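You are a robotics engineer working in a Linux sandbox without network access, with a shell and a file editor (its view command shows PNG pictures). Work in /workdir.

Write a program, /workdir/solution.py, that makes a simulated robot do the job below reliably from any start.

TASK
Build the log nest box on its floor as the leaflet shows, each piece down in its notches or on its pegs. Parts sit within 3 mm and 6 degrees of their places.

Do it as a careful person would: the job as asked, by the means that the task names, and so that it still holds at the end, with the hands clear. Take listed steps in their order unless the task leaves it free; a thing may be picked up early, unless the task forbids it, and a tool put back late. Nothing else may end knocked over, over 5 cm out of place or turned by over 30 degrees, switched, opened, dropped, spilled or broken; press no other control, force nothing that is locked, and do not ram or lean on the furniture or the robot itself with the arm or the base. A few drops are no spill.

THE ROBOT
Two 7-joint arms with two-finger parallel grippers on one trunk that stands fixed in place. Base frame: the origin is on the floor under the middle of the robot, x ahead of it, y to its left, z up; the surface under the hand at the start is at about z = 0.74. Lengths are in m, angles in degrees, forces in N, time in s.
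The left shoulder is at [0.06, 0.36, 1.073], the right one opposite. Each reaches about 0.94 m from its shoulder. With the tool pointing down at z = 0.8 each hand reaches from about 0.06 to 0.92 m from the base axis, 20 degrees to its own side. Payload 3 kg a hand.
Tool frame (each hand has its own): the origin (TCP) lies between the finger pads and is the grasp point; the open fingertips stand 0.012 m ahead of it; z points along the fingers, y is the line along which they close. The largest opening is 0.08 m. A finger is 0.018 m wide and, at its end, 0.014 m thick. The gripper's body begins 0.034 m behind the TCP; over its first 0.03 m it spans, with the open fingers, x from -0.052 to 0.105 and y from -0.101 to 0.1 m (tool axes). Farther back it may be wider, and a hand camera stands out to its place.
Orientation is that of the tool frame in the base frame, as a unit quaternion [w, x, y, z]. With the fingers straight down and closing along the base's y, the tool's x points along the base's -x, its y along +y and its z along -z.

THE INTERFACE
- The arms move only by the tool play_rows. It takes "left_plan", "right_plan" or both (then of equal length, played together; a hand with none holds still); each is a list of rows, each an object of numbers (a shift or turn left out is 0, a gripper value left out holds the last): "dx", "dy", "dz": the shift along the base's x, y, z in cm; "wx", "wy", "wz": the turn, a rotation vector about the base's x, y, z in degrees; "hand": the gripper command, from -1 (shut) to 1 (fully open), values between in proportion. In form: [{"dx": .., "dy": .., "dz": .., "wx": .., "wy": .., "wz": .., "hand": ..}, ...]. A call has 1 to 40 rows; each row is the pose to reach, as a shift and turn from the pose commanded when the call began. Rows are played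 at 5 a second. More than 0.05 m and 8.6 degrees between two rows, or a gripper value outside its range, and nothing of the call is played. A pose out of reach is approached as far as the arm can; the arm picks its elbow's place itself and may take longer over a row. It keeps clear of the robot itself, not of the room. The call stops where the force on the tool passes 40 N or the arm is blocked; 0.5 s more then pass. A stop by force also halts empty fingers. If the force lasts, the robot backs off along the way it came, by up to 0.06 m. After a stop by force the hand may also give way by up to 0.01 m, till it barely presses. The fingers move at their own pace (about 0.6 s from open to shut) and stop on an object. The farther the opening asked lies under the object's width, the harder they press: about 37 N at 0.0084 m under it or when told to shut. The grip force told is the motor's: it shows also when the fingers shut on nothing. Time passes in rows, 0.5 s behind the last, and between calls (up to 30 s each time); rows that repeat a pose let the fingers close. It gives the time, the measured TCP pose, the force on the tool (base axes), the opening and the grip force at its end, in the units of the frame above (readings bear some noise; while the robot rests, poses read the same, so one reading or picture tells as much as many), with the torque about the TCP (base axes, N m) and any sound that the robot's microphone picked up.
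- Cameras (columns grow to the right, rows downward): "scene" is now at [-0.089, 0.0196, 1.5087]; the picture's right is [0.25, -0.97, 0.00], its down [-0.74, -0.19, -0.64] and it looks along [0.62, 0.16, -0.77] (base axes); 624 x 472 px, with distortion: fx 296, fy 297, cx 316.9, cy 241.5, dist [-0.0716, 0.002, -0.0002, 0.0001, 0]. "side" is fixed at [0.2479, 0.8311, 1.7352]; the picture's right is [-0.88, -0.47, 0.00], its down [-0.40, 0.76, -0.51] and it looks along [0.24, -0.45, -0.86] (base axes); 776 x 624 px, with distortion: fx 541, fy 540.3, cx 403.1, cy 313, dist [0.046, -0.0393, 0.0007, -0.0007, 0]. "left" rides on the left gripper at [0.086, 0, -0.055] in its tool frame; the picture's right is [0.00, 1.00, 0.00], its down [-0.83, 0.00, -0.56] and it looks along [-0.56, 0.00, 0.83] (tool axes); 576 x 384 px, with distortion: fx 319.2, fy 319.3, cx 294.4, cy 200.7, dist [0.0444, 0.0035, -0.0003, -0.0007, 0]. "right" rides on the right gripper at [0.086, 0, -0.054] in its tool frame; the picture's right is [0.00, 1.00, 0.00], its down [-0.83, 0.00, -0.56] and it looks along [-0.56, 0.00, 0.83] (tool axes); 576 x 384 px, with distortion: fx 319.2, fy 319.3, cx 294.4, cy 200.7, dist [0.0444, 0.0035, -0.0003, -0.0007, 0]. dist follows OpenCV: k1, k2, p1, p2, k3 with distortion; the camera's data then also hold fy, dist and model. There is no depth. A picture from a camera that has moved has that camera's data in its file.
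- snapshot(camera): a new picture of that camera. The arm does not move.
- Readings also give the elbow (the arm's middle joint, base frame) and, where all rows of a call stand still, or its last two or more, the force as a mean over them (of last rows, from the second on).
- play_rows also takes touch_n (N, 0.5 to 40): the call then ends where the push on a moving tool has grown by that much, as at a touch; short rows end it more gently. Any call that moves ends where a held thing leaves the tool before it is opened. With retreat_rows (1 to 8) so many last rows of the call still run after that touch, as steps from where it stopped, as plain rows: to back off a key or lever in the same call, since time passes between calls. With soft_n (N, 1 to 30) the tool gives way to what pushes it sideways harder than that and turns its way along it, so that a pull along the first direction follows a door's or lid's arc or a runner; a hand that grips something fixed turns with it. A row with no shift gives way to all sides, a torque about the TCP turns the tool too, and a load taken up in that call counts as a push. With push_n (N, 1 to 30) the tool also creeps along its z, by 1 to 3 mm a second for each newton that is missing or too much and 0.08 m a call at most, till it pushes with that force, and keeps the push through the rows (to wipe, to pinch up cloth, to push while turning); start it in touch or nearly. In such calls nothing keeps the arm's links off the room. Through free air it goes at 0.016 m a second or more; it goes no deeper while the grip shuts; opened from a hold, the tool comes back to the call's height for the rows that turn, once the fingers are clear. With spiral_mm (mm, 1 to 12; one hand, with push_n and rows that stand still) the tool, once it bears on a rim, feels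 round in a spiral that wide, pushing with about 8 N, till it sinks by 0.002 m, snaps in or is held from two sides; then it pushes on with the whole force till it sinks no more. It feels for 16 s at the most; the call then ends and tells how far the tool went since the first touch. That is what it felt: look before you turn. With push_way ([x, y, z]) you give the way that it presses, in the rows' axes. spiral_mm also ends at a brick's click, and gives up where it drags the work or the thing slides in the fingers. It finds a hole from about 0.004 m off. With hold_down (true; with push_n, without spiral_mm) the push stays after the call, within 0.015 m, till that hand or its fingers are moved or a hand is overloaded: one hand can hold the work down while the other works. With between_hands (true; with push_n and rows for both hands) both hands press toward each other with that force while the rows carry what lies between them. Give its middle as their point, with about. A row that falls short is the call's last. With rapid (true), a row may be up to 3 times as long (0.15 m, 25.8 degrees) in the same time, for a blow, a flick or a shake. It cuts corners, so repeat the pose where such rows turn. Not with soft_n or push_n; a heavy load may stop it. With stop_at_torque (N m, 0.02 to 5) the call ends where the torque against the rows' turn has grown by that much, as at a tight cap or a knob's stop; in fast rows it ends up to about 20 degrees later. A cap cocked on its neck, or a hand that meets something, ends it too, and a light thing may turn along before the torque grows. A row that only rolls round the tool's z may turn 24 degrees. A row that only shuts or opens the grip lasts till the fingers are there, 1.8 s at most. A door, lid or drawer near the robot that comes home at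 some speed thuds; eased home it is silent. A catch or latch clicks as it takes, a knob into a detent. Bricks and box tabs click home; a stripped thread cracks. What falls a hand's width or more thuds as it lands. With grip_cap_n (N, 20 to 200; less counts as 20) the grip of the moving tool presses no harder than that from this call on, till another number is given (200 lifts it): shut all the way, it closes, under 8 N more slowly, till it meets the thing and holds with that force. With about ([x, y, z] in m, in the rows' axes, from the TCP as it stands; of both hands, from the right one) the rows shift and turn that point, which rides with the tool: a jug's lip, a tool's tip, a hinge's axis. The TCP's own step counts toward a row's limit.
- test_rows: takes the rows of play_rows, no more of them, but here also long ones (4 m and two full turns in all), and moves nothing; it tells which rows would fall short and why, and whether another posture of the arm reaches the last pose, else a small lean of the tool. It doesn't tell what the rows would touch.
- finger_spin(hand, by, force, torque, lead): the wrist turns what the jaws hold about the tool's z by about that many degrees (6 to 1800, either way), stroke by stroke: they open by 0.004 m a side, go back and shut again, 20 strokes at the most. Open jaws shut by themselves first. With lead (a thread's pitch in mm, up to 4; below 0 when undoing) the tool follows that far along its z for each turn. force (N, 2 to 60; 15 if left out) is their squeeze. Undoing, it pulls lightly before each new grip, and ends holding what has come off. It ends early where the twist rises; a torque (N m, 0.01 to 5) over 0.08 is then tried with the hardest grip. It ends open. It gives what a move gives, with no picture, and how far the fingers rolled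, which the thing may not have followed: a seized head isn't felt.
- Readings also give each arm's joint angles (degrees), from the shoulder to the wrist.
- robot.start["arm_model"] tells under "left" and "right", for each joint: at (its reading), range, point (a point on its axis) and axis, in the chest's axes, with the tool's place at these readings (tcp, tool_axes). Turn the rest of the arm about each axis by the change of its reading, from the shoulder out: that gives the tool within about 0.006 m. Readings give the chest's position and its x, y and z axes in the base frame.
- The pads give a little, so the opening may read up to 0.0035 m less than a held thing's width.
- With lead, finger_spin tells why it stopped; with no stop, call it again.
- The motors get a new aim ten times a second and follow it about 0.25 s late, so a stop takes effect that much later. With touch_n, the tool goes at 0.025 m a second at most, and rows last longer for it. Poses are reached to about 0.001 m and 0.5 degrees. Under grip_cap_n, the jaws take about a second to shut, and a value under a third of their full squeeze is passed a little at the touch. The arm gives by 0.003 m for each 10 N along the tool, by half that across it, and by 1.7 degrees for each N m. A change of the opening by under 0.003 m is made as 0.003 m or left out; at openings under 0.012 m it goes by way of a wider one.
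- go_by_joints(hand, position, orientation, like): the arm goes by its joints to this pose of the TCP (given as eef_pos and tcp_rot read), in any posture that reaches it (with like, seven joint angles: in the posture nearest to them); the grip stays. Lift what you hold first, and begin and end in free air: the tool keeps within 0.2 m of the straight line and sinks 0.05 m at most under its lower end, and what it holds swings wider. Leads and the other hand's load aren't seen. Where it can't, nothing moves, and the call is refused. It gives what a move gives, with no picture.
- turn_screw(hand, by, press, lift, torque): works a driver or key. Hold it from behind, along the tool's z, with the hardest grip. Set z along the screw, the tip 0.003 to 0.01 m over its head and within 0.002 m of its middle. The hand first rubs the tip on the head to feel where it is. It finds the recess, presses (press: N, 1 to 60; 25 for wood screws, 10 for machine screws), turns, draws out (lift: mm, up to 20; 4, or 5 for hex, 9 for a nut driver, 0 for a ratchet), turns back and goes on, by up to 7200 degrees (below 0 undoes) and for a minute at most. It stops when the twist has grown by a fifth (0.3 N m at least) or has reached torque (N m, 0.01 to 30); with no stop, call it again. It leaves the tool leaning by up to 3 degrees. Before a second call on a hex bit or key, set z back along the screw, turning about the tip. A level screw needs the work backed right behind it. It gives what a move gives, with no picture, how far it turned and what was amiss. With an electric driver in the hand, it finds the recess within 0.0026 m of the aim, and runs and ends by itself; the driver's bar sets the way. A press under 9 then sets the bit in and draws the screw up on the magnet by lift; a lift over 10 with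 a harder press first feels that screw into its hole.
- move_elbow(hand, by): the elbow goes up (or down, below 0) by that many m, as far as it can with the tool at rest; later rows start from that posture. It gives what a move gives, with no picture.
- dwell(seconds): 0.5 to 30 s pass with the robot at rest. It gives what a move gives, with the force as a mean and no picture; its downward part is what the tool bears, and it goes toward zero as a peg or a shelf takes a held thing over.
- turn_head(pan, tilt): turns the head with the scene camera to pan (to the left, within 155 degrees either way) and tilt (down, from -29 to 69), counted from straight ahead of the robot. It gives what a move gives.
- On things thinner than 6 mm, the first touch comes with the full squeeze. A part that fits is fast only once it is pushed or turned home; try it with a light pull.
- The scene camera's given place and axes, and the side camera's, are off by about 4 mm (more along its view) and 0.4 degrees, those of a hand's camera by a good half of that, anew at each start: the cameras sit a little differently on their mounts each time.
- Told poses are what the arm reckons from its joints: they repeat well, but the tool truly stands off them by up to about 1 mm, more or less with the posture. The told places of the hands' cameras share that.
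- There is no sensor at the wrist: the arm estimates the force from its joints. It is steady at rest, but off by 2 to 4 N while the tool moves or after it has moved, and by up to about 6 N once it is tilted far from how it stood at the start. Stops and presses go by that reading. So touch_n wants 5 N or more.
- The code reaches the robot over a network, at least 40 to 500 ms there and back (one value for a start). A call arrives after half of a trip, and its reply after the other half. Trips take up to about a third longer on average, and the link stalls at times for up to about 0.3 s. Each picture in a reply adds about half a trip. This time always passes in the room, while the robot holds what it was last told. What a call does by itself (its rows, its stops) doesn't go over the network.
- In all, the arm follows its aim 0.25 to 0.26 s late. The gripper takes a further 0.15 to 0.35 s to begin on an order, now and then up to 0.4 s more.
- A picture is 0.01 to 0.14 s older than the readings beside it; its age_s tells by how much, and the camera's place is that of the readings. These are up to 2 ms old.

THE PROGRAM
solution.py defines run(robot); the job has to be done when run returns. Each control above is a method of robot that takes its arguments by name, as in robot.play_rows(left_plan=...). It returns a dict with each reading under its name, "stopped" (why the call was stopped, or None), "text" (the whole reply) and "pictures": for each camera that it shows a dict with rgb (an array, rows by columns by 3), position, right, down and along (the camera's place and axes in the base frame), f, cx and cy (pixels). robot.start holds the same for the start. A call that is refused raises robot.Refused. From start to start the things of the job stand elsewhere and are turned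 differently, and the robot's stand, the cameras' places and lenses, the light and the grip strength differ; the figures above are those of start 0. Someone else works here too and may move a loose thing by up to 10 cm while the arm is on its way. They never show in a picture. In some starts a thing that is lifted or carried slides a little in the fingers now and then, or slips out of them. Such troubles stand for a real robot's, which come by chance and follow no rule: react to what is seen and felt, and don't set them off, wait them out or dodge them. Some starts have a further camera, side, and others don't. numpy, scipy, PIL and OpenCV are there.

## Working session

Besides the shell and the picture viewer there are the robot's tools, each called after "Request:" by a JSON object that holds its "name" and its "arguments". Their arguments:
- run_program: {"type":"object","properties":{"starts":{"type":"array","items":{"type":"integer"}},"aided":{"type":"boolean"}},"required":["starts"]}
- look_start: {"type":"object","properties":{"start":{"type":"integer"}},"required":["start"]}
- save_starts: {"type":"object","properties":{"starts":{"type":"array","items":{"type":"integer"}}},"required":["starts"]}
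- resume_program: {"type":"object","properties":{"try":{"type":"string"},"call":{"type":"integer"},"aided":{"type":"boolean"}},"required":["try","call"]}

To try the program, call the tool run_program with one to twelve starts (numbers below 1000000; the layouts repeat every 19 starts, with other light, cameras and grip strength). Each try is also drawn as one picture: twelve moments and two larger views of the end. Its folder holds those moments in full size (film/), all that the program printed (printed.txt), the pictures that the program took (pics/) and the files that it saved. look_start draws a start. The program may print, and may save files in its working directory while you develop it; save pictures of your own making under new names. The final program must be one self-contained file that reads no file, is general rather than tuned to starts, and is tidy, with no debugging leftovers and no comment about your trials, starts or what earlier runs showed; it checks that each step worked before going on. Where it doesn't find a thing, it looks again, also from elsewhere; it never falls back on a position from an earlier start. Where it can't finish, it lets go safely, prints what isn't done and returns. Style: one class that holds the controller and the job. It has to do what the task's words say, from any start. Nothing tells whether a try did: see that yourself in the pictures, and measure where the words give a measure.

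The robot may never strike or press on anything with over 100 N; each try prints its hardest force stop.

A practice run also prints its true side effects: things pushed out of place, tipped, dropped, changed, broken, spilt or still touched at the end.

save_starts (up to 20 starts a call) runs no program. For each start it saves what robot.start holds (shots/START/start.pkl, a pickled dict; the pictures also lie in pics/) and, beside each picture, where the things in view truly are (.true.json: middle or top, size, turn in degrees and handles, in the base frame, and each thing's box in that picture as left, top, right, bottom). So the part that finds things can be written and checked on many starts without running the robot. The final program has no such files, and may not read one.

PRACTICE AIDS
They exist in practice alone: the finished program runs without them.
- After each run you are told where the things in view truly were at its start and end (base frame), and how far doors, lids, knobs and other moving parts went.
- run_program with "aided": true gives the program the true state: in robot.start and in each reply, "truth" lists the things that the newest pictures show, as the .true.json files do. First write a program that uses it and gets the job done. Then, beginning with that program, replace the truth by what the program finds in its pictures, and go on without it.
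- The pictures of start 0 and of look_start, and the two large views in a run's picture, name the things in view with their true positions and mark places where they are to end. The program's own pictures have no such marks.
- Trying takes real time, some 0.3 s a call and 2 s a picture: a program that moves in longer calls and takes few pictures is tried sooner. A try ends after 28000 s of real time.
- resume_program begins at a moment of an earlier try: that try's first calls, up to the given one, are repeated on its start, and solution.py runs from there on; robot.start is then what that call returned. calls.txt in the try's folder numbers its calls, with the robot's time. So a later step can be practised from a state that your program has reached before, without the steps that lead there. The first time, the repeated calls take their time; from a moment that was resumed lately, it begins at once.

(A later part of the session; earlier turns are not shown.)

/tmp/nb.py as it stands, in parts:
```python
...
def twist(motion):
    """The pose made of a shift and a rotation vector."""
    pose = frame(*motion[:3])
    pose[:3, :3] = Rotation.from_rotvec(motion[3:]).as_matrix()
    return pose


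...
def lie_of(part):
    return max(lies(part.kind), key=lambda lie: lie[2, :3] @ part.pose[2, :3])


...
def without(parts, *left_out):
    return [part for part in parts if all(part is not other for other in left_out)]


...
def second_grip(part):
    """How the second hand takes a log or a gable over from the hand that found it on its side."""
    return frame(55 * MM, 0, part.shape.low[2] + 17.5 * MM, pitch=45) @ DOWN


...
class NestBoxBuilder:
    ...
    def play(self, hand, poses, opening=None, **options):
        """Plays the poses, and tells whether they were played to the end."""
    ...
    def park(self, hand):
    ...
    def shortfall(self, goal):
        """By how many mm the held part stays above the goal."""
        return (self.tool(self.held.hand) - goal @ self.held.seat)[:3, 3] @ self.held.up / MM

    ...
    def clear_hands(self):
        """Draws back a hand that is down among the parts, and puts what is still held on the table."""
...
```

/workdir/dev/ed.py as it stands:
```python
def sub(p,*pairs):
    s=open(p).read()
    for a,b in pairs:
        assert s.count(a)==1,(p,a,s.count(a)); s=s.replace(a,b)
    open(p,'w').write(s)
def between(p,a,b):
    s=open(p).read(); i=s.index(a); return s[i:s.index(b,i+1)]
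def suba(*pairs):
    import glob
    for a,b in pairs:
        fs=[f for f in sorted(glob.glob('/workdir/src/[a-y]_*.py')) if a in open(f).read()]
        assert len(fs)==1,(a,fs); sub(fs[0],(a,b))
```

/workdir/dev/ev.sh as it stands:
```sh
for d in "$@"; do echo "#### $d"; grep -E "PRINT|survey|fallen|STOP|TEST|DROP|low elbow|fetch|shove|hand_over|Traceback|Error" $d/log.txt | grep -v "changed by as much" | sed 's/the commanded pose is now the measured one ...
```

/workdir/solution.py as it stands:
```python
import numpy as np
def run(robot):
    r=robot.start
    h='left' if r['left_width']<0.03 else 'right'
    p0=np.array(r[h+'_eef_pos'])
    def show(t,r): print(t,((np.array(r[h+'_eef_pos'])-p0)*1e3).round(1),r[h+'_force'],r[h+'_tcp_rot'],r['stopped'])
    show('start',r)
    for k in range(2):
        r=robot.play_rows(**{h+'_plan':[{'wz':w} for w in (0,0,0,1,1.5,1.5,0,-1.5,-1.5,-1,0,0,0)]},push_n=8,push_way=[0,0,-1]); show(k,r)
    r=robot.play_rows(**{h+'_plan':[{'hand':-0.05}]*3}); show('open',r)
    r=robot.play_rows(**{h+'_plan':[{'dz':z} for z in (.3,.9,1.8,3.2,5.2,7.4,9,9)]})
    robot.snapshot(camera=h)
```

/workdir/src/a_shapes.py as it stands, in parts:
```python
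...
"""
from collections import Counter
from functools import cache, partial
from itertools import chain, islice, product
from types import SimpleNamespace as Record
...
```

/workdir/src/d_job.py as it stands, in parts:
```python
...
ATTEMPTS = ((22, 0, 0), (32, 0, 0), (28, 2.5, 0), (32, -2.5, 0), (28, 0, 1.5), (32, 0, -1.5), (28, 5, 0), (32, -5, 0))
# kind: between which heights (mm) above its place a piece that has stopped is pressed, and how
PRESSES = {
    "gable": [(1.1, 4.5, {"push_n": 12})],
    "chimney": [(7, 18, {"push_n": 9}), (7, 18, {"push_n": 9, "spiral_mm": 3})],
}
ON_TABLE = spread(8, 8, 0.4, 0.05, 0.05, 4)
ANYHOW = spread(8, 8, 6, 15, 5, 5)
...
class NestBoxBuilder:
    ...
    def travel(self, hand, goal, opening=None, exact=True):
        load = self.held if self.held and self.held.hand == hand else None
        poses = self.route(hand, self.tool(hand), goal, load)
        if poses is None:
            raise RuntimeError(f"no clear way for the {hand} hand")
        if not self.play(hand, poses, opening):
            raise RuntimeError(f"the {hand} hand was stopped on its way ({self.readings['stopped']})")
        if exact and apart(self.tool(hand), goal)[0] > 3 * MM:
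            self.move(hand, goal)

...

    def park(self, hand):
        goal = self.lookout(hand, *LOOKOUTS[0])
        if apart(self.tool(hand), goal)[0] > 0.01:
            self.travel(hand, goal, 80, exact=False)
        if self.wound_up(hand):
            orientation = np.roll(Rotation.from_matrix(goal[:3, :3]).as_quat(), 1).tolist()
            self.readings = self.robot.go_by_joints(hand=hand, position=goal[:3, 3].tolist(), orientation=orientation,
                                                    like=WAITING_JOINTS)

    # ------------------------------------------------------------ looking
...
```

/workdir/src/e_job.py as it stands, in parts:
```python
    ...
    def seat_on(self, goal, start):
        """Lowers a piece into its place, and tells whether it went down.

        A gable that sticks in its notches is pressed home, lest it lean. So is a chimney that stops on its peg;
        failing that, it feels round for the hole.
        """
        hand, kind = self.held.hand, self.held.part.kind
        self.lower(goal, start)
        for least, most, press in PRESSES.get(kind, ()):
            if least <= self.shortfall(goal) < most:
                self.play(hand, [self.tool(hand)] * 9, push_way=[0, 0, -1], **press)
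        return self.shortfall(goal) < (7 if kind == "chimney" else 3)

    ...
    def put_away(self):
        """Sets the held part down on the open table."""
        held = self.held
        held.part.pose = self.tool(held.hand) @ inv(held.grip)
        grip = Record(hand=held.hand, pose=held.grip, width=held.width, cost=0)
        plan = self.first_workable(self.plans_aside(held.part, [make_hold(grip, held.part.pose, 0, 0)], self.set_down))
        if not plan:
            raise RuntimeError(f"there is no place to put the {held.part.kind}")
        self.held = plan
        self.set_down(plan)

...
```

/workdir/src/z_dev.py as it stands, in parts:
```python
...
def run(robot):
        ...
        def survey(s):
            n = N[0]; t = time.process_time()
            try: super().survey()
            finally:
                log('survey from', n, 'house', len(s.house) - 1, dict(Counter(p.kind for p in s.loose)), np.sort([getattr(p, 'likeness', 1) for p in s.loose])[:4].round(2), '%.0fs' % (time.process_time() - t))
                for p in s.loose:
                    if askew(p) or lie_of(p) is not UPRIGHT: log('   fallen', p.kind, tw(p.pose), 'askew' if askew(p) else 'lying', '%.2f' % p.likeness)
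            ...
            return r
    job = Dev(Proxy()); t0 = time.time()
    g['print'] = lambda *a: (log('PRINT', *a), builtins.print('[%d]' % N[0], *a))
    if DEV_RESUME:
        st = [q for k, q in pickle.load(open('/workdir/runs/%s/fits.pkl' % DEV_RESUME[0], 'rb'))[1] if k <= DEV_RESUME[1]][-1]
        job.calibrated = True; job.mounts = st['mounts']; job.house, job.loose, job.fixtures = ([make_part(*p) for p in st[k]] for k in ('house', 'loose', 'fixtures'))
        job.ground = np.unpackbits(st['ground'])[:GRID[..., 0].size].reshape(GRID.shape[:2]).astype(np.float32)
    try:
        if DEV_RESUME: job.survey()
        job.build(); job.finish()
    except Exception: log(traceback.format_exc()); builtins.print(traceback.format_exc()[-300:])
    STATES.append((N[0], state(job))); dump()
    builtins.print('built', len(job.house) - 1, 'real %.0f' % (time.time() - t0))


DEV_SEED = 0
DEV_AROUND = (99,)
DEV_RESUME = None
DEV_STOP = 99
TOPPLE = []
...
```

```bash
cd /workdir; python - <<'E'
import sys; sys.path.insert(0,'dev')
from ed import *
suba(('''# kind: between which heights (mm) above its place a piece that has stopped is pressed, and how
PRESSES = {
    "gable": [(1.1, 4.5, {"push_n": 12})],
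    "chimney": [(7, 18, {"push_n": 9}), (7, 18, {"push_n": 9, "spiral_mm": 3})],
}
''','''# kind: between which heights (mm) over its place a piece that has stopped is pressed, with what turns (degrees) and how
WIGGLE, STILL = (0, 0, 0, 1, 1.5, 1.5, 0, -1.5, -1.5, -1, 0, 0), (0,) * 9
PRESSES = {
    **dict.fromkeys(LOGS, [(2, 5, WIGGLE, {"push_n": 8})]),
    "gable": [(1.1, 5, WIGGLE, {"push_n": 8})],
    "chimney": [(7, 18, STILL, {"push_n": 9}), (7, 18, STILL, {"push_n": 9, "spiral_mm": 3})],
}
'''),
('''        A gable that sticks in its notches is pressed home, lest it lean. So is a chimney that stops on its peg;
        failing that, it feels round for the hole.
''','''        A log or a gable that sticks in its notches is wiggled home. A chimney that stops on its peg is pressed;
        failing that, it feels round for the hole.
'''),
('''        for least, most, press in PRESSES.get(kind, ()):
            if least <= self.shortfall(goal) < most:
                self.play(hand, [self.tool(hand)] * 9, push_way=[0, 0, -1], **press)
''','''        for least, most, yaws, press in PRESSES.get(kind, ()):
            if least <= self.shortfall(goal) < most:
                tool = self.tool(hand)
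                poses = [tool @ twist(np.r_[0, 0, 0, tool[2, :3] * np.radians(yaw)]) for yaw in yaws]
                self.play(hand, poses, push_way=[0, 0, -1], **press)
'''),
('''        if not self.play(hand, poses, opening):
            raise RuntimeError(f"the {hand} hand was stopped''','''        if not self.play(hand, poses, None if load else opening):
            raise RuntimeError(f"the {hand} hand was stopped'''),
('''        """Sets the held part down on the open table."""
''','''        """Sets the held part down on the open table. An arm that finds no way there takes its waiting posture."""
'''),
('''        if not plan:
            raise RuntimeError(f"there is no place to put the {held.part.kind}")
''','''        if not plan:
            self.park(held.hand)
            raise RuntimeError(f"found no way to set the {held.part.kind} down")
'''))
sub('src/z_dev.py',('''        if DEV_RESUME: job.survey()
''','''        if DEV_HELD:
            p = [p for p in job.loose if lie_of(p) is not UPRIGHT][0]; job.loose = without(job.loose, p); G = second_grip(p)
            job.held = Record(hand=DEV_HELD, part=p, grip=G, seat=G, width=22, release=38, up=UP)
            for _ in range(3):
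                try: job.clear_hands()
                except RuntimeError as e: print(e)
        if DEV_RESUME: job.survey()
'''),('DEV_SEED = 0\n','DEV_SEED = 0\nDEV_HELD = None\n'))
E
cat src/?_*.py | sed "s/^DEV_HELD = None/DEV_HELD = 'left'/; s/^DEV_RESUME = None/DEV_RESUME = ('047_start127', 194)/; s/^DEV_STOP = 99/DEV_STOP = 4/" > solution.py; awk 'length>120' src/[a-y]_*.py; grep -n "lower short 3.48" runs/046_start114/log.txt | cut -c1-200
```

```text
160:[365 899s]    lower short 3.48 dF [-0.5  0.7  7.3] w 0.0219 err [ 1.  -0.1  3.5  0.1 -0.9  0.3]
```

Request:
{"name": "resume_program", "arguments": {"try": "047_start127", "call": 194}}

```text
start 127: the program ran to its end; ended at 682 s after 61 calls; force stops 0; side effects: none; picture: runs/051_start127/film.png
truly, at the start (base frame, m): nest box floor middle [0.622, 0.187, 0.755], turned -90.0 degrees; long notched log middle [0.442, 0.451, 0.751], turned -89.0 degrees; long notched log middle [0.498, 0.443, 0.751], turned -96.0 degrees; short notched log middle [0.441, 0.01, 0.751], turned -89.0 degrees; short notched log middle [0.487, 0.021, 0.751], turned -91.0 degrees; long notched log middle [0.547, 0.403, 0.751], turned 89.0 degrees; long notched log middle [0.585, 0.435, 0.751], turned -90.0 degrees; short notched log middle [0.535, -0.015, 0.751], turned -90.0 degrees; short notched log middle [0.456, 0.235, 0.751], turned -118.0 degrees; long notched log middle [0.639, 0.476, 0.751], turned -84.0 degrees; long notched log middle [0.694, 0.42, 0.751], turned -91.0 degrees; short notched log middle [0.608, -0.051, 0.751], turned -111.0 degrees; short notched log middle [0.678, -0.072, 0.751], turned -86.0 degrees; long notched log middle [0.742, 0.443, 0.751], turned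 -93.0 degrees; long notched log middle [0.838, 0.421, 0.751], turned -98.0 degrees; holed gable middle [0.732, -0.229, 0.771], turned -125.0 degrees
truly, at the end (base frame, m): nest box floor middle [0.622, 0.187, 0.755], turned -90.0 degrees; long notched log middle [0.67, 0.187, 0.771], turned 90.0 degrees; long notched log middle [0.498, 0.443, 0.751], turned -96.0 degrees; short notched log middle [0.441, 0.01, 0.751], turned -89.0 degrees; short notched log middle [0.487, 0.021, 0.751], turned -91.0 degrees; long notched log middle [0.547, 0.403, 0.751], turned 89.0 degrees; long notched log middle [0.585, 0.435, 0.751], turned -90.0 degrees; short notched log middle [0.535, -0.015, 0.751], turned -90.0 degrees; short notched log middle [0.623, 0.121, 0.782], turned -180.0 degrees; long notched log middle [0.574, 0.186, 0.771], turned 90.0 degrees; long notched log middle [0.694, 0.42, 0.751], turned -91.0 degrees; short notched log middle [0.622, 0.253, 0.782], turned -179.0 degrees; short notched log middle [0.678, -0.072, 0.751], turned -86.0 degrees; long notched log middle [0.742, 0.443, 0.751], turned -93.0 degrees; long notched log middle [0.838, 0.421, 0.751], turned -98.0 degrees; holed gable middle [0.732, -0.229, 0.771], turned -125.0 degrees
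[8] found no way to set the short log down
~~~~^^
  File "solution.py", line 1606, in build_next
    self.carry_out(self.plan_next())
                   ~~~~~~~~~~~~~~^^
  File "solution.py", line 1703, in plan_next
    if len(s.house) > DEV_STOP: raise KeyError('stop')
                                ^^^^^^^^^^^^^^^^^^^^^^
KeyError: 'stop'

built 4 real 105
```

```bash
cd /workdir; sh dev/ev.sh runs/051_start127 | cut -c1-160 | tail -12; cat > solution.py <<'E'
import numpy as np
def run(robot):
    r=robot.start
    h='left' if r['left_width']<0.03 else 'right'
    p0=np.array(r[h+'_eef_pos'])
    def show(t,r): print(t,((np.array(r[h+'_eef_pos'])-p0)*1e3).round(1),r[h+'_force'],r[h+'_tcp_rot'],r['stopped'])
    show('start',r)
    for k in range(2):
        r=robot.play_rows(**{h+'_plan':[{'wz':w} for w in (0,0,0,1,1.5,1.5,0,-1.5,-1.5,-1,0,0,0)]},push_n=8,push_way=[0,0,-1]); show(k,r)
    r=robot.play_rows(**{h+'_plan':[{'hand':-0.05}]*3}); show('open',r)
    r=robot.play_rows(**{h+'_plan':[{'dz':z} for z in (.3,.9,1.8,3.2,5.2,7.4,9,9)]})
    robot.snapshot(camera=h)
E
```

```text
#### runs/051_start127
[1 0s] TEST left hand would fall short: row 3, 4, 5, 6 (row 3: joint 1 at its end (1 is at the shoulder); short by 0.018 m and 6.0 degrees; another posture of t
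[2 0s] TEST left hand would fall short: row 3, 4, 5, 6 (row 3: joint 1 at its end (1 is at the shoulder); short by 0.02 m and 7.0 degrees; another posture of th
[3 0s] TEST left hand would fall short: row 3, 4, 5, 6 (row 3: joint 1 at its end (1 is at the shoulder); short by 0.016 m and 7.0 degrees; another posture of t
[4 0s] TEST left hand would fall short: row 3, 4, 5, 6 (row 3: joint 1 at its end (1 is at the shoulder); short by 0.019 m and 7.0 degrees; another posture of t
[5 0s] TEST left hand would fall short: row 3, 4, 5, 6 (row 3: joint 1 at its end (1 is at the shoulder); short by 0.016 m and 7.0 degrees; another posture of t
[6 0s] TEST left hand would fall short: row 3, 4, 5, 6 (row 3: joint 1 at its end (1 is at the shoulder); short by 0.019 m and 7.0 degrees; another posture of t
[8 558s] PRINT found no way to set the short log down
[45 625s] survey house 3 [0.84 0.85 0.86 0.86] 17s
[61 680s] Traceback (most recent call last):
 if len(s.house) > DEV_STOP: raise KeyError('stop')
KeyError: 'stop'
```

Request:
{"name": "resume_program", "arguments": {"try": "046_start114", "call": 365}}

```text
start 114: the program ran to its end; ended at 912 s after 5 calls; force stops 0; side effects: none; picture: runs/052_start114/film.png
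truly, at the start (base frame, m): nest box floor middle [0.543, 0.223, 0.755], turned -179.0 degrees; long notched log middle [0.367, 0.389, 0.751], turned -95.0 degrees; long notched log middle [0.43, 0.433, 0.751], turned -92.0 degrees; short notched log middle [0.413, 0.009, 0.751], turned 53.0 degrees; short notched log middle [0.758, -0.043, 0.751], turned -83.0 degrees; long notched log middle [0.482, 0.431, 0.751], turned -84.0 degrees; long notched log middle [0.538, 0.452, 0.751], turned -87.0 degrees; short notched log middle [0.5, 0.0, 0.751], turned 93.0 degrees; short notched log middle [0.562, -0.006, 0.751], turned -94.0 degrees; long notched log middle [0.585, 0.435, 0.751], turned -90.0 degrees; long notched log middle [0.636, 0.469, 0.751], turned 81.0 degrees; short notched log middle [0.513, -0.269, 0.751], turned -1.0 degrees; short notched log middle [0.621, 0.003, 0.751], turned -98.0 degrees; long notched log middle [0.685, 0.435, 0.751], turned -90.0 degrees; long notched log middle [0.767, 0.409, 0.751], turned 116.0 degrees; holed gable middle [0.468, -0.116, 0.771], turned -88.0 degrees
truly, at the end (base frame, m): nest box floor middle [0.543, 0.223, 0.755], turned -179.0 degrees; long notched log middle [0.541, 0.271, 0.838], turned 1.0 degrees; long notched log middle [0.543, 0.271, 0.771], turned -179.0 degrees; short notched log middle [0.477, 0.222, 0.782], turned 91.0 degrees; short notched log middle [0.477, 0.222, 0.827], turned -89.0 degrees; long notched log middle [0.545, 0.175, 0.771], turned -179.0 degrees; long notched log middle [0.542, 0.271, 0.793], turned 1.0 degrees; short notched log middle [0.609, 0.225, 0.782], turned 91.0 degrees; short notched log middle [0.477, 0.222, 0.804], turned 91.0 degrees; long notched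 log middle [0.544, 0.175, 0.815], turned 1.0 degrees; long notched log middle [0.542, 0.271, 0.815], turned 1.0 degrees; short notched log middle [0.609, 0.224, 0.827], turned -89.0 degrees; short notched log middle [0.609, 0.225, 0.804], turned -89.0 degrees; long notched log middle [0.544, 0.175, 0.793], turned -179.0 degrees; long notched log middle [0.544, 0.175, 0.838], turned -179.0 degrees; holed gable middle [0.468, -0.116, 0.771], turned -88.0 degrees
start [0. 0. 0.] [-1.3, 0.6, 7.8] [0.001, 0.719, -0.695, -0.009] None
0 [ 0.   0.2 -4. ] [-2.5, 0.9, 7.7] [0.004, 0.716, -0.698, -0.003] None
1 [ 0.1  0.3 -4.1] [-1.6, 1.4, 6.6] [0.003, 0.717, -0.697, -0.003] None
open [ 0.   0.3 -4. ] [-2.4, 1.6, 0.7] [0.003, 0.717, -0.697, -0.003] None
```

```bash
cd /workdir; grep -l -i "refus" runs/0[34]*/printed.txt runs/0[34]*/log.txt 2>/dev/null | head; python - <<'E'
import sys; sys.path.insert(0,'dev')
from ed import *
suba(('''from collections import Counter
''','''from collections import Counter
from contextlib import suppress
'''),
('''    def park(self, hand):
''','''    def park(self, hand):
        """Takes the hand out of the way, and unwinds the arm there if it can."""
'''),
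('''            self.readings = self.robot.go_by_joints(hand=hand, position=goal[:3, 3].tolist(), orientation=orientation,
                                                    like=WAITING_JOINTS)
''','''            with suppress(self.robot.Refused):
                self.readings = self.robot.go_by_joints(hand=hand, position=goal[:3, 3].tolist(),
                                                        orientation=orientation, like=WAITING_JOINTS)
'''))
E
cat src/?_*.py > solution.py; python -c "import ast;ast.parse(open('solution.py').read())"; awk 'length>120' src/[a-y]_*.py; tail -9 solution.py; rm -rf runs/030_*/pics runs/034_*/pics; df -h /workdir | tail -1
```

```text
DEV_SEED = 0
DEV_HELD = None
DEV_AROUND = (99,)
DEV_RESUME = None
DEV_STOP = 99
TOPPLE = []
DEV_SHOVE = []
DEV_DROPS = []
/dev/vda        252G  5.0G   77G   7% /
```

Request:
{"name": "run_program", "arguments": {"starts": [129,130,131,132,133,134,135,136,137,138,139,140]}}

```text
start 129: the program ran to its end; ended at 1059 s after 428 calls; force stops 0; side effects: none; picture: runs/053_start129/film.png
truly, at the start (base frame, m): nest box floor middle [0.506, 0.141, 0.755], turned 162.0 degrees; long notched log middle [0.373, 0.386, 0.751], turned -91.0 degrees; long notched log middle [0.428, 0.386, 0.751], turned -93.0 degrees; short notched log middle [0.381, -0.075, 0.751], turned -85.0 degrees; short notched log middle [0.438, -0.075, 0.751], turned -88.0 degrees; long notched log middle [0.482, 0.366, 0.751], turned -87.0 degrees; long notched log middle [0.542, 0.388, 0.751], turned -91.0 degrees; short notched log middle [0.485, -0.065, 0.751], turned -90.0 degrees; short notched log middle [0.549, -0.077, 0.751], turned -90.0 degrees; long notched log middle [0.589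, 0.41, 0.751], turned -90.0 degrees; long notched log middle [0.633, 0.398, 0.751], turned -89.0 degrees; short notched log middle [0.661, -0.32, 0.751], turned 76.0 degrees; short notched log middle [0.624, -0.074, 0.751], turned -112.0 degrees; long notched log middle [0.677, 0.365, 0.751], turned -87.0 degrees; long notched log middle [0.844, 0.347, 0.751], turned -165.0 degrees; holed gable middle [0.458, -0.222, 0.771], turned -108.0 degrees
truly, at the end (base frame, m): nest box floor middle [0.506, 0.141, 0.755], turned 162.0 degrees; long notched log middle [0.491, 0.096, 0.793], turned -18.0 degrees; long notched log middle [0.491, 0.096, 0.771], turned -18.0 degrees; short notched log middle [0.569, 0.121, 0.804], turned -108.0 degrees; short notched log middle [0.443, 0.162, 0.827], turned -108.0 degrees; long notched log middle [0.521, 0.187, 0.771], turned 162.0 degrees; long notched log middle [0.521, 0.187, 0.793], turned 162.0 degrees; short notched log middle [0.569, 0.121, 0.827], turned -108.0 degrees; short notched log middle [0.569, 0.121, 0.782], turned -108.0 degrees; long notched log middle [0.521, 0.188, 0.838], turned 162.0 degrees; long notched log middle [0.491, 0.096, 0.815], turned 162.0 degrees; short notched log middle [0.444, 0.162, 0.804], turned 72.0 degrees; short notched log middle [0.444, 0.162, 0.782], turned -108.0 degrees; long notched log middle [0.521, 0.187, 0.815], turned 162.0 degrees; long notched log middle [0.491, 0.096, 0.838], turned 162.0 degrees; holed gable middle [0.444, 0.163, 0.869], turned -18.0 degrees
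[354] Piece 19: the roof left the fingers.
[428] The nest box is built.
built 20 real 956

start 130: the program ran to its end; ended at 949 s after 426 calls; force stops 0; side effects: none; picture: runs/053_start130/film.png
truly, at the start (base frame, m): nest box floor middle [0.517, 0.168, 0.755], turned 174.0 degrees; long notched log middle [0.375, 0.504, 0.751], turned -93.0 degrees; long notched log middle [0.424, 0.385, 0.751], turned -89.0 degrees; short notched log middle [0.365, -0.042, 0.751], turned -91.0 degrees; short notched log middle [0.474, -0.055, 0.751], turned 103.0 degrees; long notched log middle [0.469, 0.394, 0.751], turned -93.0 degrees; long notched log middle [0.524, 0.422, 0.751], turned -88.0 degrees; short notched log middle [0.577, -0.36, 0.751], turned 80.0 degrees; short notched log middle [0.545, -0.061, 0.751], turned -88.0 degrees; long notched log middle [0.576, 0.426, 0.751], turned -84.0 degrees; long notched log middle [0.634, 0.401, 0.751], turned -95.0 degrees; short notched log middle [0.591, -0.037, 0.751], turned -92.0 degrees; short notched log middle [0.527, -0.168, 0.751], turned 177.0 degrees; long notched log middle [0.687, 0.39, 0.751], turned -93.0 degrees; long notched log middle [0.751, 0.357, 0.751], turned -85.0 degrees; holed gable middle [0.707, -0.109, 0.771], turned -67.0 degrees
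truly, at the end (base frame, m): nest box floor middle [0.517, 0.168, 0.755], turned 174.0 degrees; long notched log middle [0.522, 0.216, 0.771], turned -5.0 degrees; long notched log middle [0.513, 0.121, 0.838], turned -5.0 degrees; short notched log middle [0.452, 0.175, 0.782], turned -95.0 degrees; short notched log middle [0.583, 0.162, 0.782], turned 85.0 degrees; long notched log middle [0.522, 0.216, 0.838], turned 175.0 degrees; long notched log middle [0.513, 0.121, 0.771], turned 175.0 degrees; short notched log middle [0.452, 0.175, 0.827], turned 85.0 degrees; short notched log middle [0.583, 0.162, 0.827], turned -95.0 degrees; long notched log middle [0.522, 0.217, 0.793], turned -5.0 degrees; long notched log middle [0.514, 0.121, 0.793], turned 175.0 degrees; short notched log middle [0.452, 0.175, 0.804], turned -95.0 degrees; short notched log middle [0.584, 0.163, 0.804], turned -95.0 degrees; long notched log middle [0.522, 0.217, 0.815], turned 175.0 degrees; long notched log middle [0.513, 0.121, 0.815], turned -5.0 degrees; holed gable middle [0.583, 0.162, 0.869], turned -6.0 degrees
[179] Piece 9: the left fingers did not close on their part.
[426] The nest box is built.
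built 20 real 1130

start 131: the program ran to its end; ended at 1473 s after 577 calls; force stops 0; side effects: none; picture: runs/053_start131/film.png
truly, at the start (base frame, m): nest box floor middle [0.571, 0.121, 0.755], turned -173.0 degrees; long notched log middle [0.417, 0.342, 0.751], turned -100.0 degrees; long notched log middle [0.478, 0.346, 0.751], turned -93.0 degrees; short notched log middle [0.434, -0.119, 0.751], turned -89.0 degrees; short notched log middle [0.485, -0.115, 0.751], turned -90.0 degrees; long notched log middle [0.531, 0.361, 0.751], turned 83.0 degrees; long notched log middle [0.585, 0.335, 0.751], turned -90.0 degrees; short notched log middle [0.501, -0.357, 0.751], turned -14.0 degrees; short notched log middle [0.621, -0.1, 0.751], turned -91.0 degrees; long notched log middle [0.647, 0.33, 0.751], turned -93.0 degrees; long notched log middle [0.694, 0.491, 0.751], turned 9.0 degrees; short notched log middle [0.555, -0.131, 0.751], turned 78.0 degrees; short notched log middle [0.686, -0.133, 0.751], turned -91.0 degrees; long notched log middle [0.754, 0.353, 0.751], turned -72.0 degrees; long notched log middle [0.834, 0.39, 0.751], turned -82.0 degrees; holed gable middle [0.499, -0.245, 0.771], turned -88.0 degrees
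truly, at the end (base frame, m): nest box floor middle [0.571, 0.121, 0.755], turned -173.0 degrees; long notched log middle [0.577, 0.073, 0.815], turned -173.0 degrees; long notched log middle [0.565, 0.168, 0.815], turned 7.0 degrees; short notched log middle [0.505, 0.112, 0.804], turned -83.0 degrees; short notched log middle [0.637, 0.129, 0.782], turned -83.0 degrees; long notched log middle [0.577, 0.073, 0.838], turned 7.0 degrees; long notched log middle [0.577, 0.073, 0.771], turned -173.0 degrees; short notched log middle [0.636, 0.129, 0.804], turned -83.0 degrees; short notched log middle [0.506, 0.113, 0.827], turned 97.0 degrees; long notched log middle [0.565, 0.168, 0.771], turned -173.0 degrees; long notched log middle [0.577, 0.073, 0.793], turned 7.0 degrees; short notched log middle [0.506, 0.112, 0.782], turned 97.0 degrees; short notched log middle [0.637, 0.129, 0.827], turned -83.0 degrees; long notched log middle [0.565, 0.168, 0.793], turned 7.0 degrees; long notched log middle [0.565, 0.169, 0.838], turned 7.0 degrees; holed gable middle [0.637, 0.13, 0.869], turned -173.0 degrees
[77] Piece 3: the right hand met something.
[256] Piece 11: the short log left the fingers.
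[385] Piece 16: the gable left the fingers.
[423] Piece 16: the gable left the fingers.
[577] The nest box is built.
built 20 real 1306

start 132: the program ran to its end; ended at 1099 s after 505 calls; force stops 0; side effects: none; picture: runs/053_start132/film.png
truly, at the start (base frame, m): nest box floor middle [0.568, 0.19, 0.755], turned 168.0 degrees; long notched log middle [0.435, 0.414, 0.751], turned -95.0 degrees; long notched log middle [0.494, 0.45, 0.751], turned -89.0 degrees; short notched log middle [0.438, -0.011, 0.751], turned -86.0 degrees; short notched log middle [0.512, -0.016, 0.751], turned -89.0 degrees; long notched log middle [0.543, 0.416, 0.751], turned -93.0 degrees; long notched log middle [0.592, 0.416, 0.751], turned -90.0 degrees; short notched log middle [0.589, -0.279, 0.751], turned 0.0 degrees; short notched log middle [0.809, -0.061, 0.751], turned -87.0 degrees; long notched log middle [0.64, 0.422, 0.751], turned -86.0 degrees; long notched log middle [0.69, 0.427, 0.751], turned -93.0 degrees; short notched log middle [0.629, -0.1, 0.751], turned 86.0 degrees; short notched log middle [0.702, -0.03, 0.751], turned -83.0 degrees; long notched log middle [0.74, 0.435, 0.751], turned -90.0 degrees; long notched log middle [0.871, 0.445, 0.751], turned 94.0 degrees; holed gable middle [0.523, -0.167, 0.771], turned 128.0 degrees
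truly, at the end (base frame, m): nest box floor middle [0.568, 0.19, 0.755], turned 168.0 degrees; long notched log middle [0.578, 0.237, 0.771], turned 169.0 degrees; long notched log middle [0.578, 0.237, 0.815], turned 168.0 degrees; short notched log middle [0.504, 0.203, 0.782], turned -101.0 degrees; short notched log middle [0.633, 0.177, 0.782], turned -101.0 degrees; long notched log middle [0.559, 0.144, 0.793], turned -11.0 degrees; long notched log middle [0.559, 0.143, 0.771], turned 168.0 degrees; short notched log middle [0.504, 0.204, 0.804], turned 79.0 degrees; short notched log middle [0.504, 0.204, 0.827], turned -102.0 degrees; long notched log middle [0.578, 0.238, 0.793], turned -11.0 degrees; long notched log middle [0.558, 0.143, 0.815], turned 168.0 degrees; short notched log middle [0.633, 0.177, 0.827], turned 78.0 degrees; short notched log middle [0.633, 0.177, 0.804], turned -101.0 degrees; long notched log middle [0.579, 0.238, 0.838], turned 168.0 degrees; long notched log middle [0.559, 0.144, 0.838], turned 168.0 degrees; holed gable middle [0.634, 0.177, 0.869], turned -12.0 degrees
[246] Piece 12: a ridge is no longer where it was.
[505] The nest box is built.
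built 20 real 1030

start 133: the program ran to its end; ended at 1159 s after 556 calls; force stops 0; side effects: none; picture: runs/053_start133/film.png
truly, at the start (base frame, m): nest box floor middle [0.543, 0.223, 0.755], turned -179.0 degrees; long notched log middle [0.367, 0.389, 0.751], turned -95.0 degrees; long notched log middle [0.431, 0.433, 0.751], turned -92.0 degrees; short notched log middle [0.413, 0.009, 0.751], turned 53.0 degrees; short notched log middle [0.758, -0.043, 0.751], turned -83.0 degrees; long notched log middle [0.482, 0.431, 0.751], turned -84.0 degrees; long notched log middle [0.538, 0.451, 0.751], turned -87.0 degrees; short notched log middle [0.5, 0.0, 0.751], turned 93.0 degrees; short notched log middle [0.562, -0.006, 0.751], turned -94.0 degrees; long notched log middle [0.585, 0.435, 0.751], turned -90.0 degrees; long notched log middle [0.636, 0.469, 0.751], turned 81.0 degrees; short notched log middle [0.513, -0.269, 0.751], turned -1.0 degrees; short notched log middle [0.621, 0.003, 0.751], turned -98.0 degrees; long notched log middle [0.685, 0.435, 0.751], turned -90.0 degrees; long notched log middle [0.767, 0.409, 0.751], turned 116.0 degrees; holed gable middle [0.468, -0.116, 0.771], turned -88.0 degrees
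truly, at the end (base frame, m): nest box floor middle [0.544, 0.223, 0.755], turned -179.0 degrees; long notched log middle [0.543, 0.271, 0.838], turned 1.0 degrees; long notched log middle [0.545, 0.175, 0.771], turned -179.0 degrees; short notched log middle [0.478, 0.222, 0.782], turned 91.0 degrees; short notched log middle [0.61, 0.224, 0.827], turned -89.0 degrees; long notched log middle [0.544, 0.175, 0.793], turned -179.0 degrees; long notched log middle [0.543, 0.271, 0.793], turned 1.0 degrees; short notched log middle [0.61, 0.225, 0.782], turned 91.0 degrees; short notched log middle [0.478, 0.222, 0.804], turned -89.0 degrees; long notched log middle [0.544, 0.175, 0.815], turned 1.0 degrees; long notched log middle [0.543, 0.271, 0.815], turned 1.0 degrees; short notched log middle [0.478, 0.222, 0.827], turned -89.0 degrees; short notched log middle [0.61, 0.224, 0.804], turned -89.0 degrees; long notched log middle [0.543, 0.271, 0.771], turned -179.0 degrees; long notched log middle [0.545, 0.175, 0.838], turned -179.0 degrees; holed gable middle [0.61, 0.224, 0.869], turned -179.0 degrees
[45] Piece 1: the left fingers did not close on their part.
[99] Piece 2: the long log left the fingers.
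[302] Piece 11: the short log left the fingers.
[468] Piece 18: the roof left the fingers.
[556] The nest box is built.
built 20 real 1097

start 134: the program ran to its end; ended at 926 s after 400 calls; force stops 0; side effects: none; picture: runs/053_start134/film.png
truly, at the start (base frame, m): nest box floor middle [0.532, 0.249, 0.755], turned -4.0 degrees; long notched log middle [0.432, 0.498, 0.751], turned -94.0 degrees; long notched log middle [0.485, 0.485, 0.751], turned -90.0 degrees; short notched log middle [0.432, 0.02, 0.751], turned -85.0 degrees; short notched log middle [0.485, 0.021, 0.751], turned -85.0 degrees; long notched log middle [0.534, 0.482, 0.751], turned -87.0 degrees; long notched log middle [0.585, 0.485, 0.751], turned -90.0 degrees; short notched log middle [0.535, 0.05, 0.751], turned -89.0 degrees; short notched log middle [0.592, 0.04, 0.751], turned -91.0 degrees; long notched log middle [0.628, 0.53, 0.751], turned -89.0 degrees; long notched log middle [0.687, 0.453, 0.751], turned -91.0 degrees; short notched log middle [0.635, 0.035, 0.751], turned -90.0 degrees; short notched log middle [0.69, 0.004, 0.751], turned -81.0 degrees; long notched log middle [0.768, 0.475, 0.751], turned 82.0 degrees; long notched log middle [0.785, 0.632, 0.751], turned -168.0 degrees; holed gable middle [0.63, -0.245, 0.771], turned -129.0 degrees
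truly, at the end (base frame, m): nest box floor middle [0.532, 0.249, 0.755], turned -4.0 degrees; long notched log middle [0.529, 0.202, 0.793], turned 176.0 degrees; long notched log middle [0.536, 0.297, 0.815], turned 176.0 degrees; short notched log middle [0.598, 0.245, 0.804], turned -94.0 degrees; short notched log middle [0.466, 0.254, 0.782], turned -94.0 degrees; long notched log middle [0.529, 0.202, 0.815], turned -4.0 degrees; long notched log middle [0.536, 0.297, 0.838], turned 176.0 degrees; short notched log middle [0.598, 0.245, 0.782], turned -94.0 degrees; short notched log middle [0.466, 0.254, 0.827], turned -94.0 degrees; long notched log middle [0.529, 0.201, 0.838], turned 176.0 degrees; long notched log middle [0.535, 0.297, 0.771], turned 176.0 degrees; short notched log middle [0.598, 0.245, 0.827], turned -94.0 degrees; short notched log middle [0.467, 0.254, 0.804], turned -94.0 degrees; long notched log middle [0.529, 0.201, 0.771], turned -4.0 degrees; long notched log middle [0.536, 0.297, 0.793], turned 176.0 degrees; holed gable middle [0.466, 0.254, 0.869], turned -4.0 degrees
[400] The nest box is built.
built 20 real 883

start 135: the program ran to its end; ended at 1012 s after 412 calls; force stops 0; side effects: none; picture: runs/053_start135/film.png
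truly, at the start (base frame, m): nest box floor middle [0.573, 0.088, 0.755], turned -6.0 degrees; long notched log middle [0.425, 0.402, 0.751], turned -94.0 degrees; long notched log middle [0.484, 0.337, 0.751], turned -94.0 degrees; short notched log middle [0.48, -0.073, 0.751], turned -12.0 degrees; short notched log middle [0.414, 0.09, 0.751], turned 94.0 degrees; long notched log middle [0.54, 0.343, 0.751], turned -89.0 degrees; long notched log middle [0.585, 0.335, 0.751], turned -90.0 degrees; short notched log middle [0.709, -0.126, 0.751], turned -112.0 degrees; short notched log middle [0.592, -0.145, 0.751], turned -89.0 degrees; long notched log middle [0.636, 0.301, 0.751], turned -93.0 degrees; long notched log middle [0.687, 0.333, 0.751], turned -87.0 degrees; short notched log middle [0.635, -0.115, 0.751], turned -90.0 degrees; short notched log middle [0.844, -0.183, 0.751], turned 118.0 degrees; long notched log middle [0.741, 0.342, 0.751], turned -87.0 degrees; long notched log middle [0.805, 0.319, 0.751], turned -89.0 degrees; holed gable middle [0.55, -0.283, 0.771], turned -85.0 degrees
truly, at the end (base frame, m): nest box floor middle [0.573, 0.087, 0.755], turned -6.0 degrees; long notched log middle [0.568, 0.04, 0.771], turned 174.0 degrees; long notched log middle [0.578, 0.135, 0.771], turned 174.0 degrees; short notched log middle [0.508, 0.095, 0.782], turned 84.0 degrees; short notched log middle [0.639, 0.081, 0.782], turned 84.0 degrees; long notched log middle [0.578, 0.135, 0.838], turned -6.0 degrees; long notched log middle [0.568, 0.039, 0.815], turned -6.0 degrees; short notched log middle [0.639, 0.08, 0.804], turned -96.0 degrees; short notched log middle [0.639, 0.08, 0.827], turned -96.0 degrees; long notched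 log middle [0.579, 0.135, 0.793], turned -6.0 degrees; long notched log middle [0.568, 0.04, 0.793], turned -6.0 degrees; short notched log middle [0.508, 0.095, 0.804], turned -96.0 degrees; short notched log middle [0.507, 0.094, 0.827], turned -96.0 degrees; long notched log middle [0.578, 0.135, 0.815], turned -6.0 degrees; long notched log middle [0.568, 0.04, 0.838], turned -6.0 degrees; holed gable middle [0.639, 0.081, 0.869], turned -6.0 degrees
[412] The nest box is built.
built 20 real 914

start 136: the program ran to its end; ended at 863 s after 406 calls; force stops 0; side effects: none; picture: runs/053_start136/film.png
truly, at the start (base frame, m): nest box floor middle [0.585, 0.262, 0.755], turned 175.0 degrees; long notched log middle [0.414, 0.359, 0.751], turned 81.0 degrees; long notched log middle [0.473, 0.512, 0.751], turned -91.0 degrees; short notched log middle [0.421, 0.118, 0.751], turned -89.0 degrees; short notched log middle [0.479, 0.024, 0.751], turned -89.0 degrees; long notched log middle [0.517, 0.468, 0.751], turned -88.0 degrees; long notched log middle [0.584, 0.49, 0.751], turned -95.0 degrees; short notched log middle [0.531, 0.043, 0.751], turned -95.0 degrees; short notched log middle [0.585, 0.072, 0.751], turned -89.0 degrees; long notched log middle [0.64, 0.47, 0.751], turned -89.0 degrees; long notched log middle [0.685, 0.485, 0.751], turned -90.0 degrees; short notched log middle [0.663, 0.039, 0.751], turned -71.0 degrees; short notched log middle [0.798, -0.004, 0.751], turned -96.0 degrees; long notched log middle [0.759, 0.425, 0.751], turned -106.0 degrees; long notched log middle [0.62, 0.637, 0.751], turned 163.0 degrees; holed gable middle [0.451, -0.18, 0.771], turned -158.0 degrees
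truly, at the end (base frame, m): nest box floor middle [0.585, 0.262, 0.755], turned 175.0 degrees; long notched log middle [0.589, 0.309, 0.771], turned -5.0 degrees; long notched log middle [0.582, 0.214, 0.838], turned 176.0 degrees; short notched log middle [0.651, 0.256, 0.782], turned -95.0 degrees; short notched log middle [0.651, 0.256, 0.827], turned -94.0 degrees; long notched log middle [0.589, 0.31, 0.838], turned -4.0 degrees; long notched log middle [0.581, 0.214, 0.771], turned 175.0 degrees; short notched log middle [0.52, 0.267, 0.804], turned -95.0 degrees; short notched log middle [0.651, 0.256, 0.804], turned -95.0 degrees; long notched log middle [0.589, 0.309, 0.815], turned -5.0 degrees; long notched log middle [0.582, 0.214, 0.815], turned 175.0 degrees; short notched log middle [0.52, 0.267, 0.782], turned -95.0 degrees; short notched log middle [0.52, 0.267, 0.827], turned -94.0 degrees; long notched log middle [0.59, 0.309, 0.793], turned 175.0 degrees; long notched log middle [0.581, 0.214, 0.793], turned 175.0 degrees; holed gable middle [0.651, 0.257, 0.869], turned 176.0 degrees
[406] The nest box is built.
built 20 real 862

start 137: the program ran to its end; ended at 892 s after 385 calls; force stops 0; side effects: none; picture: runs/053_start137/film.png
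truly, at the start (base frame, m): nest box floor middle [0.431, 0.179, 0.755], turned -173.0 degrees; long notched log middle [0.331, 0.463, 0.751], turned -88.0 degrees; long notched log middle [0.413, 0.445, 0.751], turned -86.0 degrees; short notched log middle [0.341, -0.038, 0.751], turned -88.0 degrees; short notched log middle [0.395, -0.045, 0.751], turned -91.0 degrees; long notched log middle [0.402, 0.306, 0.751], turned 1.0 degrees; long notched log middle [0.49, 0.451, 0.751], turned -94.0 degrees; short notched log middle [0.441, -0.03, 0.751], turned -91.0 degrees; short notched log middle [0.485, -0.015, 0.751], turned -90.0 degrees; long notched log middle [0.543, 0.43, 0.751], turned -91.0 degrees; long notched log middle [0.585, 0.435, 0.751], turned -90.0 degrees; short notched log middle [0.533, -0.024, 0.751], turned -94.0 degrees; short notched log middle [0.61, 0.02, 0.751], turned -104.0 degrees; long notched log middle [0.635, 0.435, 0.751], turned -90.0 degrees; long notched log middle [0.763, 0.546, 0.751], turned 149.0 degrees; holed gable middle [0.428, -0.264, 0.771], turned 60.0 degrees
truly, at the end (base frame, m): nest box floor middle [0.431, 0.179, 0.755], turned -173.0 degrees; long notched log middle [0.425, 0.226, 0.838], turned -173.0 degrees; long notched log middle [0.425, 0.226, 0.771], turned -173.0 degrees; short notched log middle [0.497, 0.187, 0.782], turned -83.0 degrees; short notched log middle [0.366, 0.171, 0.804], turned -83.0 degrees; long notched log middle [0.437, 0.131, 0.771], turned 7.0 degrees; long notched log middle [0.425, 0.226, 0.793], turned -173.0 degrees; short notched log middle [0.496, 0.187, 0.827], turned -83.0 degrees; short notched log middle [0.365, 0.171, 0.827], turned -83.0 degrees; long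 notched log middle [0.437, 0.131, 0.838], turned -173.0 degrees; long notched log middle [0.425, 0.227, 0.815], turned -173.0 degrees; short notched log middle [0.497, 0.187, 0.804], turned -83.0 degrees; short notched log middle [0.366, 0.171, 0.782], turned -83.0 degrees; long notched log middle [0.437, 0.131, 0.815], turned -173.0 degrees; long notched log middle [0.437, 0.131, 0.793], turned -173.0 degrees; holed gable middle [0.496, 0.187, 0.869], turned -172.0 degrees
[385] The nest box is built.
built 20 real 844

start 138: the program ran to its end; ended at 1023 s after 440 calls; force stops 0; side effects: none; picture: runs/053_start138/film.png
truly, at the start (base frame, m): nest box floor middle [0.54, 0.119, 0.755], turned 169.0 degrees; long notched log middle [0.419, 0.331, 0.751], turned -88.0 degrees; long notched log middle [0.485, 0.335, 0.751], turned -90.0 degrees; short notched log middle [0.44, -0.156, 0.751], turned -92.0 degrees; short notched log middle [0.493, -0.118, 0.751], turned -87.0 degrees; long notched log middle [0.535, 0.335, 0.751], turned -90.0 degrees; long notched log middle [0.585, 0.335, 0.751], turned -90.0 degrees; short notched log middle [0.544, -0.125, 0.751], turned -89.0 degrees; short notched log middle [0.6, -0.129, 0.751], turned 78.0 degrees; long notched log middle [0.635, 0.335, 0.751], turned -90.0 degrees; long notched log middle [0.674, 0.433, 0.751], turned 90.0 degrees; short notched log middle [0.732, -0.077, 0.751], turned 8.0 degrees; short notched log middle [0.802, -0.214, 0.751], turned 84.0 degrees; long notched log middle [0.734, 0.328, 0.751], turned -88.0 degrees; long notched log middle [0.903, 0.351, 0.751], turned 90.0 degrees; holed gable middle [0.436, -0.328, 0.771], turned -17.0 degrees
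truly, at the end (base frame, m): nest box floor middle [0.54, 0.118, 0.755], turned 169.0 degrees; long notched log middle [0.55, 0.166, 0.771], turned -11.0 degrees; long notched log middle [0.532, 0.071, 0.771], turned -11.0 degrees; short notched log middle [0.606, 0.106, 0.827], turned -101.0 degrees; short notched log middle [0.605, 0.106, 0.804], turned -101.0 degrees; long notched log middle [0.55, 0.165, 0.793], turned -11.0 degrees; long notched log middle [0.532, 0.071, 0.793], turned -11.0 degrees; short notched log middle [0.476, 0.131, 0.804], turned -101.0 degrees; short notched log middle [0.476, 0.131, 0.782], turned 79.0 degrees; long notched log middle [0.55, 0.166, 0.815], turned 169.0 degrees; long notched log middle [0.531, 0.071, 0.815], turned 169.0 degrees; short notched log middle [0.606, 0.106, 0.782], turned 79.0 degrees; short notched log middle [0.476, 0.131, 0.827], turned 79.0 degrees; long notched log middle [0.55, 0.165, 0.838], turned -11.0 degrees; long notched log middle [0.532, 0.071, 0.838], turned -11.0 degrees; holed gable middle [0.476, 0.13, 0.869], turned -11.0 degrees
[316] Piece 16: the gable left the fingers.
[440] The nest box is built.
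built 20 real 964

start 139: the program ran to its end; ended at 1076 s after 479 calls; force stops 1, the hardest at 40 N; side effects: none; picture: runs/053_start139/film.png
truly, at the start (base frame, m): nest box floor middle [0.531, 0.176, 0.755], turned -175.0 degrees; long notched log middle [0.422, 0.382, 0.751], turned -83.0 degrees; long notched log middle [0.483, 0.389, 0.751], turned -85.0 degrees; short notched log middle [0.481, -0.032, 0.751], turned -82.0 degrees; short notched log middle [0.51, -0.327, 0.751], turned -21.0 degrees; long notched log middle [0.531, 0.4, 0.751], turned -90.0 degrees; long notched log middle [0.591, 0.395, 0.751], turned -91.0 degrees; short notched log middle [0.539, -0.042, 0.751], turned -94.0 degrees; short notched log middle [0.593, -0.055, 0.751], turned -93.0 degrees; long notched log middle [0.635, 0.385, 0.751], turned -90.0 degrees; long notched log middle [0.686, 0.364, 0.751], turned 95.0 degrees; short notched log middle [0.641, -0.026, 0.751], turned -88.0 degrees; short notched log middle [0.689, -0.063, 0.751], turned -93.0 degrees; long notched log middle [0.634, 0.536, 0.751], turned -179.0 degrees; long notched log middle [0.798, 0.391, 0.751], turned 58.0 degrees; holed gable middle [0.596, -0.171, 0.771], turned -89.0 degrees
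truly, at the end (base frame, m): nest box floor middle [0.531, 0.176, 0.755], turned -175.0 degrees; long notched log middle [0.535, 0.128, 0.771], turned 5.0 degrees; long notched log middle [0.535, 0.128, 0.815], turned -175.0 degrees; short notched log middle [0.466, 0.17, 0.782], turned -85.0 degrees; short notched log middle [0.597, 0.182, 0.827], turned -85.0 degrees; long notched log middle [0.527, 0.223, 0.793], turned -175.0 degrees; long notched log middle [0.527, 0.223, 0.838], turned 5.0 degrees; short notched log middle [0.597, 0.181, 0.782], turned -85.0 degrees; short notched log middle [0.465, 0.17, 0.804], turned -85.0 degrees; long notched log middle [0.535, 0.128, 0.838], turned -175.0 degrees; long notched log middle [0.527, 0.224, 0.815], turned 5.0 degrees; short notched log middle [0.597, 0.182, 0.804], turned -85.0 degrees; short notched log middle [0.465, 0.17, 0.827], turned -85.0 degrees; long notched log middle [0.527, 0.223, 0.771], turned -175.0 degrees; long notched log middle [0.536, 0.128, 0.793], turned 5.0 degrees; holed gable middle [0.596, 0.181, 0.869], turned -175.0 degrees
[138] Piece 6: the left fingers did not close on their part.
[392] Piece 18: the roof left the fingers.
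[479] The nest box is built.
built 20 real 985

start 140: the program ran to its end; ended at 886 s after 401 calls; force stops 0; side effects: none; picture: runs/053_start140/film.png
truly, at the start (base frame, m): nest box floor middle [0.404, 0.238, 0.755], turned 91.0 degrees; long notched log middle [0.262, 0.513, 0.751], turned -91.0 degrees; long notched log middle [0.321, 0.486, 0.751], turned -91.0 degrees; short notched log middle [0.263, 0.102, 0.751], turned 102.0 degrees; short notched log middle [0.318, 0.022, 0.751], turned -91.0 degrees; long notched log middle [0.368, 0.477, 0.751], turned -92.0 degrees; long notched log middle [0.436, 0.498, 0.751], turned -91.0 degrees; short notched log middle [0.395, -0.267, 0.751], turned 3.0 degrees; short notched log middle [0.41, 0.023, 0.751], turned -63.0 degrees; long notched log middle [0.483, 0.507, 0.751], turned -86.0 degrees; long notched log middle [0.531, 0.424, 0.751], turned -91.0 degrees; short notched log middle [0.485, 0.035, 0.751], turned -90.0 degrees; short notched log middle [0.535, 0.035, 0.751], turned -90.0 degrees; long notched log middle [0.591, 0.466, 0.751], turned -78.0 degrees; long notched log middle [0.682, 0.452, 0.751], turned 84.0 degrees; holed gable middle [0.66, -0.174, 0.771], turned -91.0 degrees
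truly, at the end (base frame, m): nest box floor middle [0.404, 0.238, 0.755], turned 91.0 degrees; long notched log middle [0.453, 0.239, 0.838], turned -89.0 degrees; long notched log middle [0.356, 0.237, 0.815], turned 91.0 degrees; short notched log middle [0.403, 0.304, 0.827], turned 1.0 degrees; short notched log middle [0.406, 0.172, 0.827], turned -179.0 degrees; long notched log middle [0.452, 0.239, 0.815], turned -89.0 degrees; long notched log middle [0.452, 0.239, 0.793], turned 91.0 degrees; short notched log middle [0.403, 0.304, 0.804], turned 1.0 degrees; short notched log middle [0.406, 0.172, 0.782], turned 1.0 degrees; long notched log middle [0.356, 0.237, 0.793], turned 91.0 degrees; long notched log middle [0.452, 0.239, 0.771], turned 91.0 degrees; short notched log middle [0.403, 0.304, 0.782], turned 1.0 degrees; short notched log middle [0.406, 0.172, 0.804], turned 1.0 degrees; long notched log middle [0.356, 0.237, 0.771], turned -89.0 degrees; long notched log middle [0.357, 0.237, 0.838], turned -89.0 degrees; holed gable middle [0.404, 0.304, 0.869], turned -89.0 degrees
[401] The nest box is built.
built 20 real 860
```

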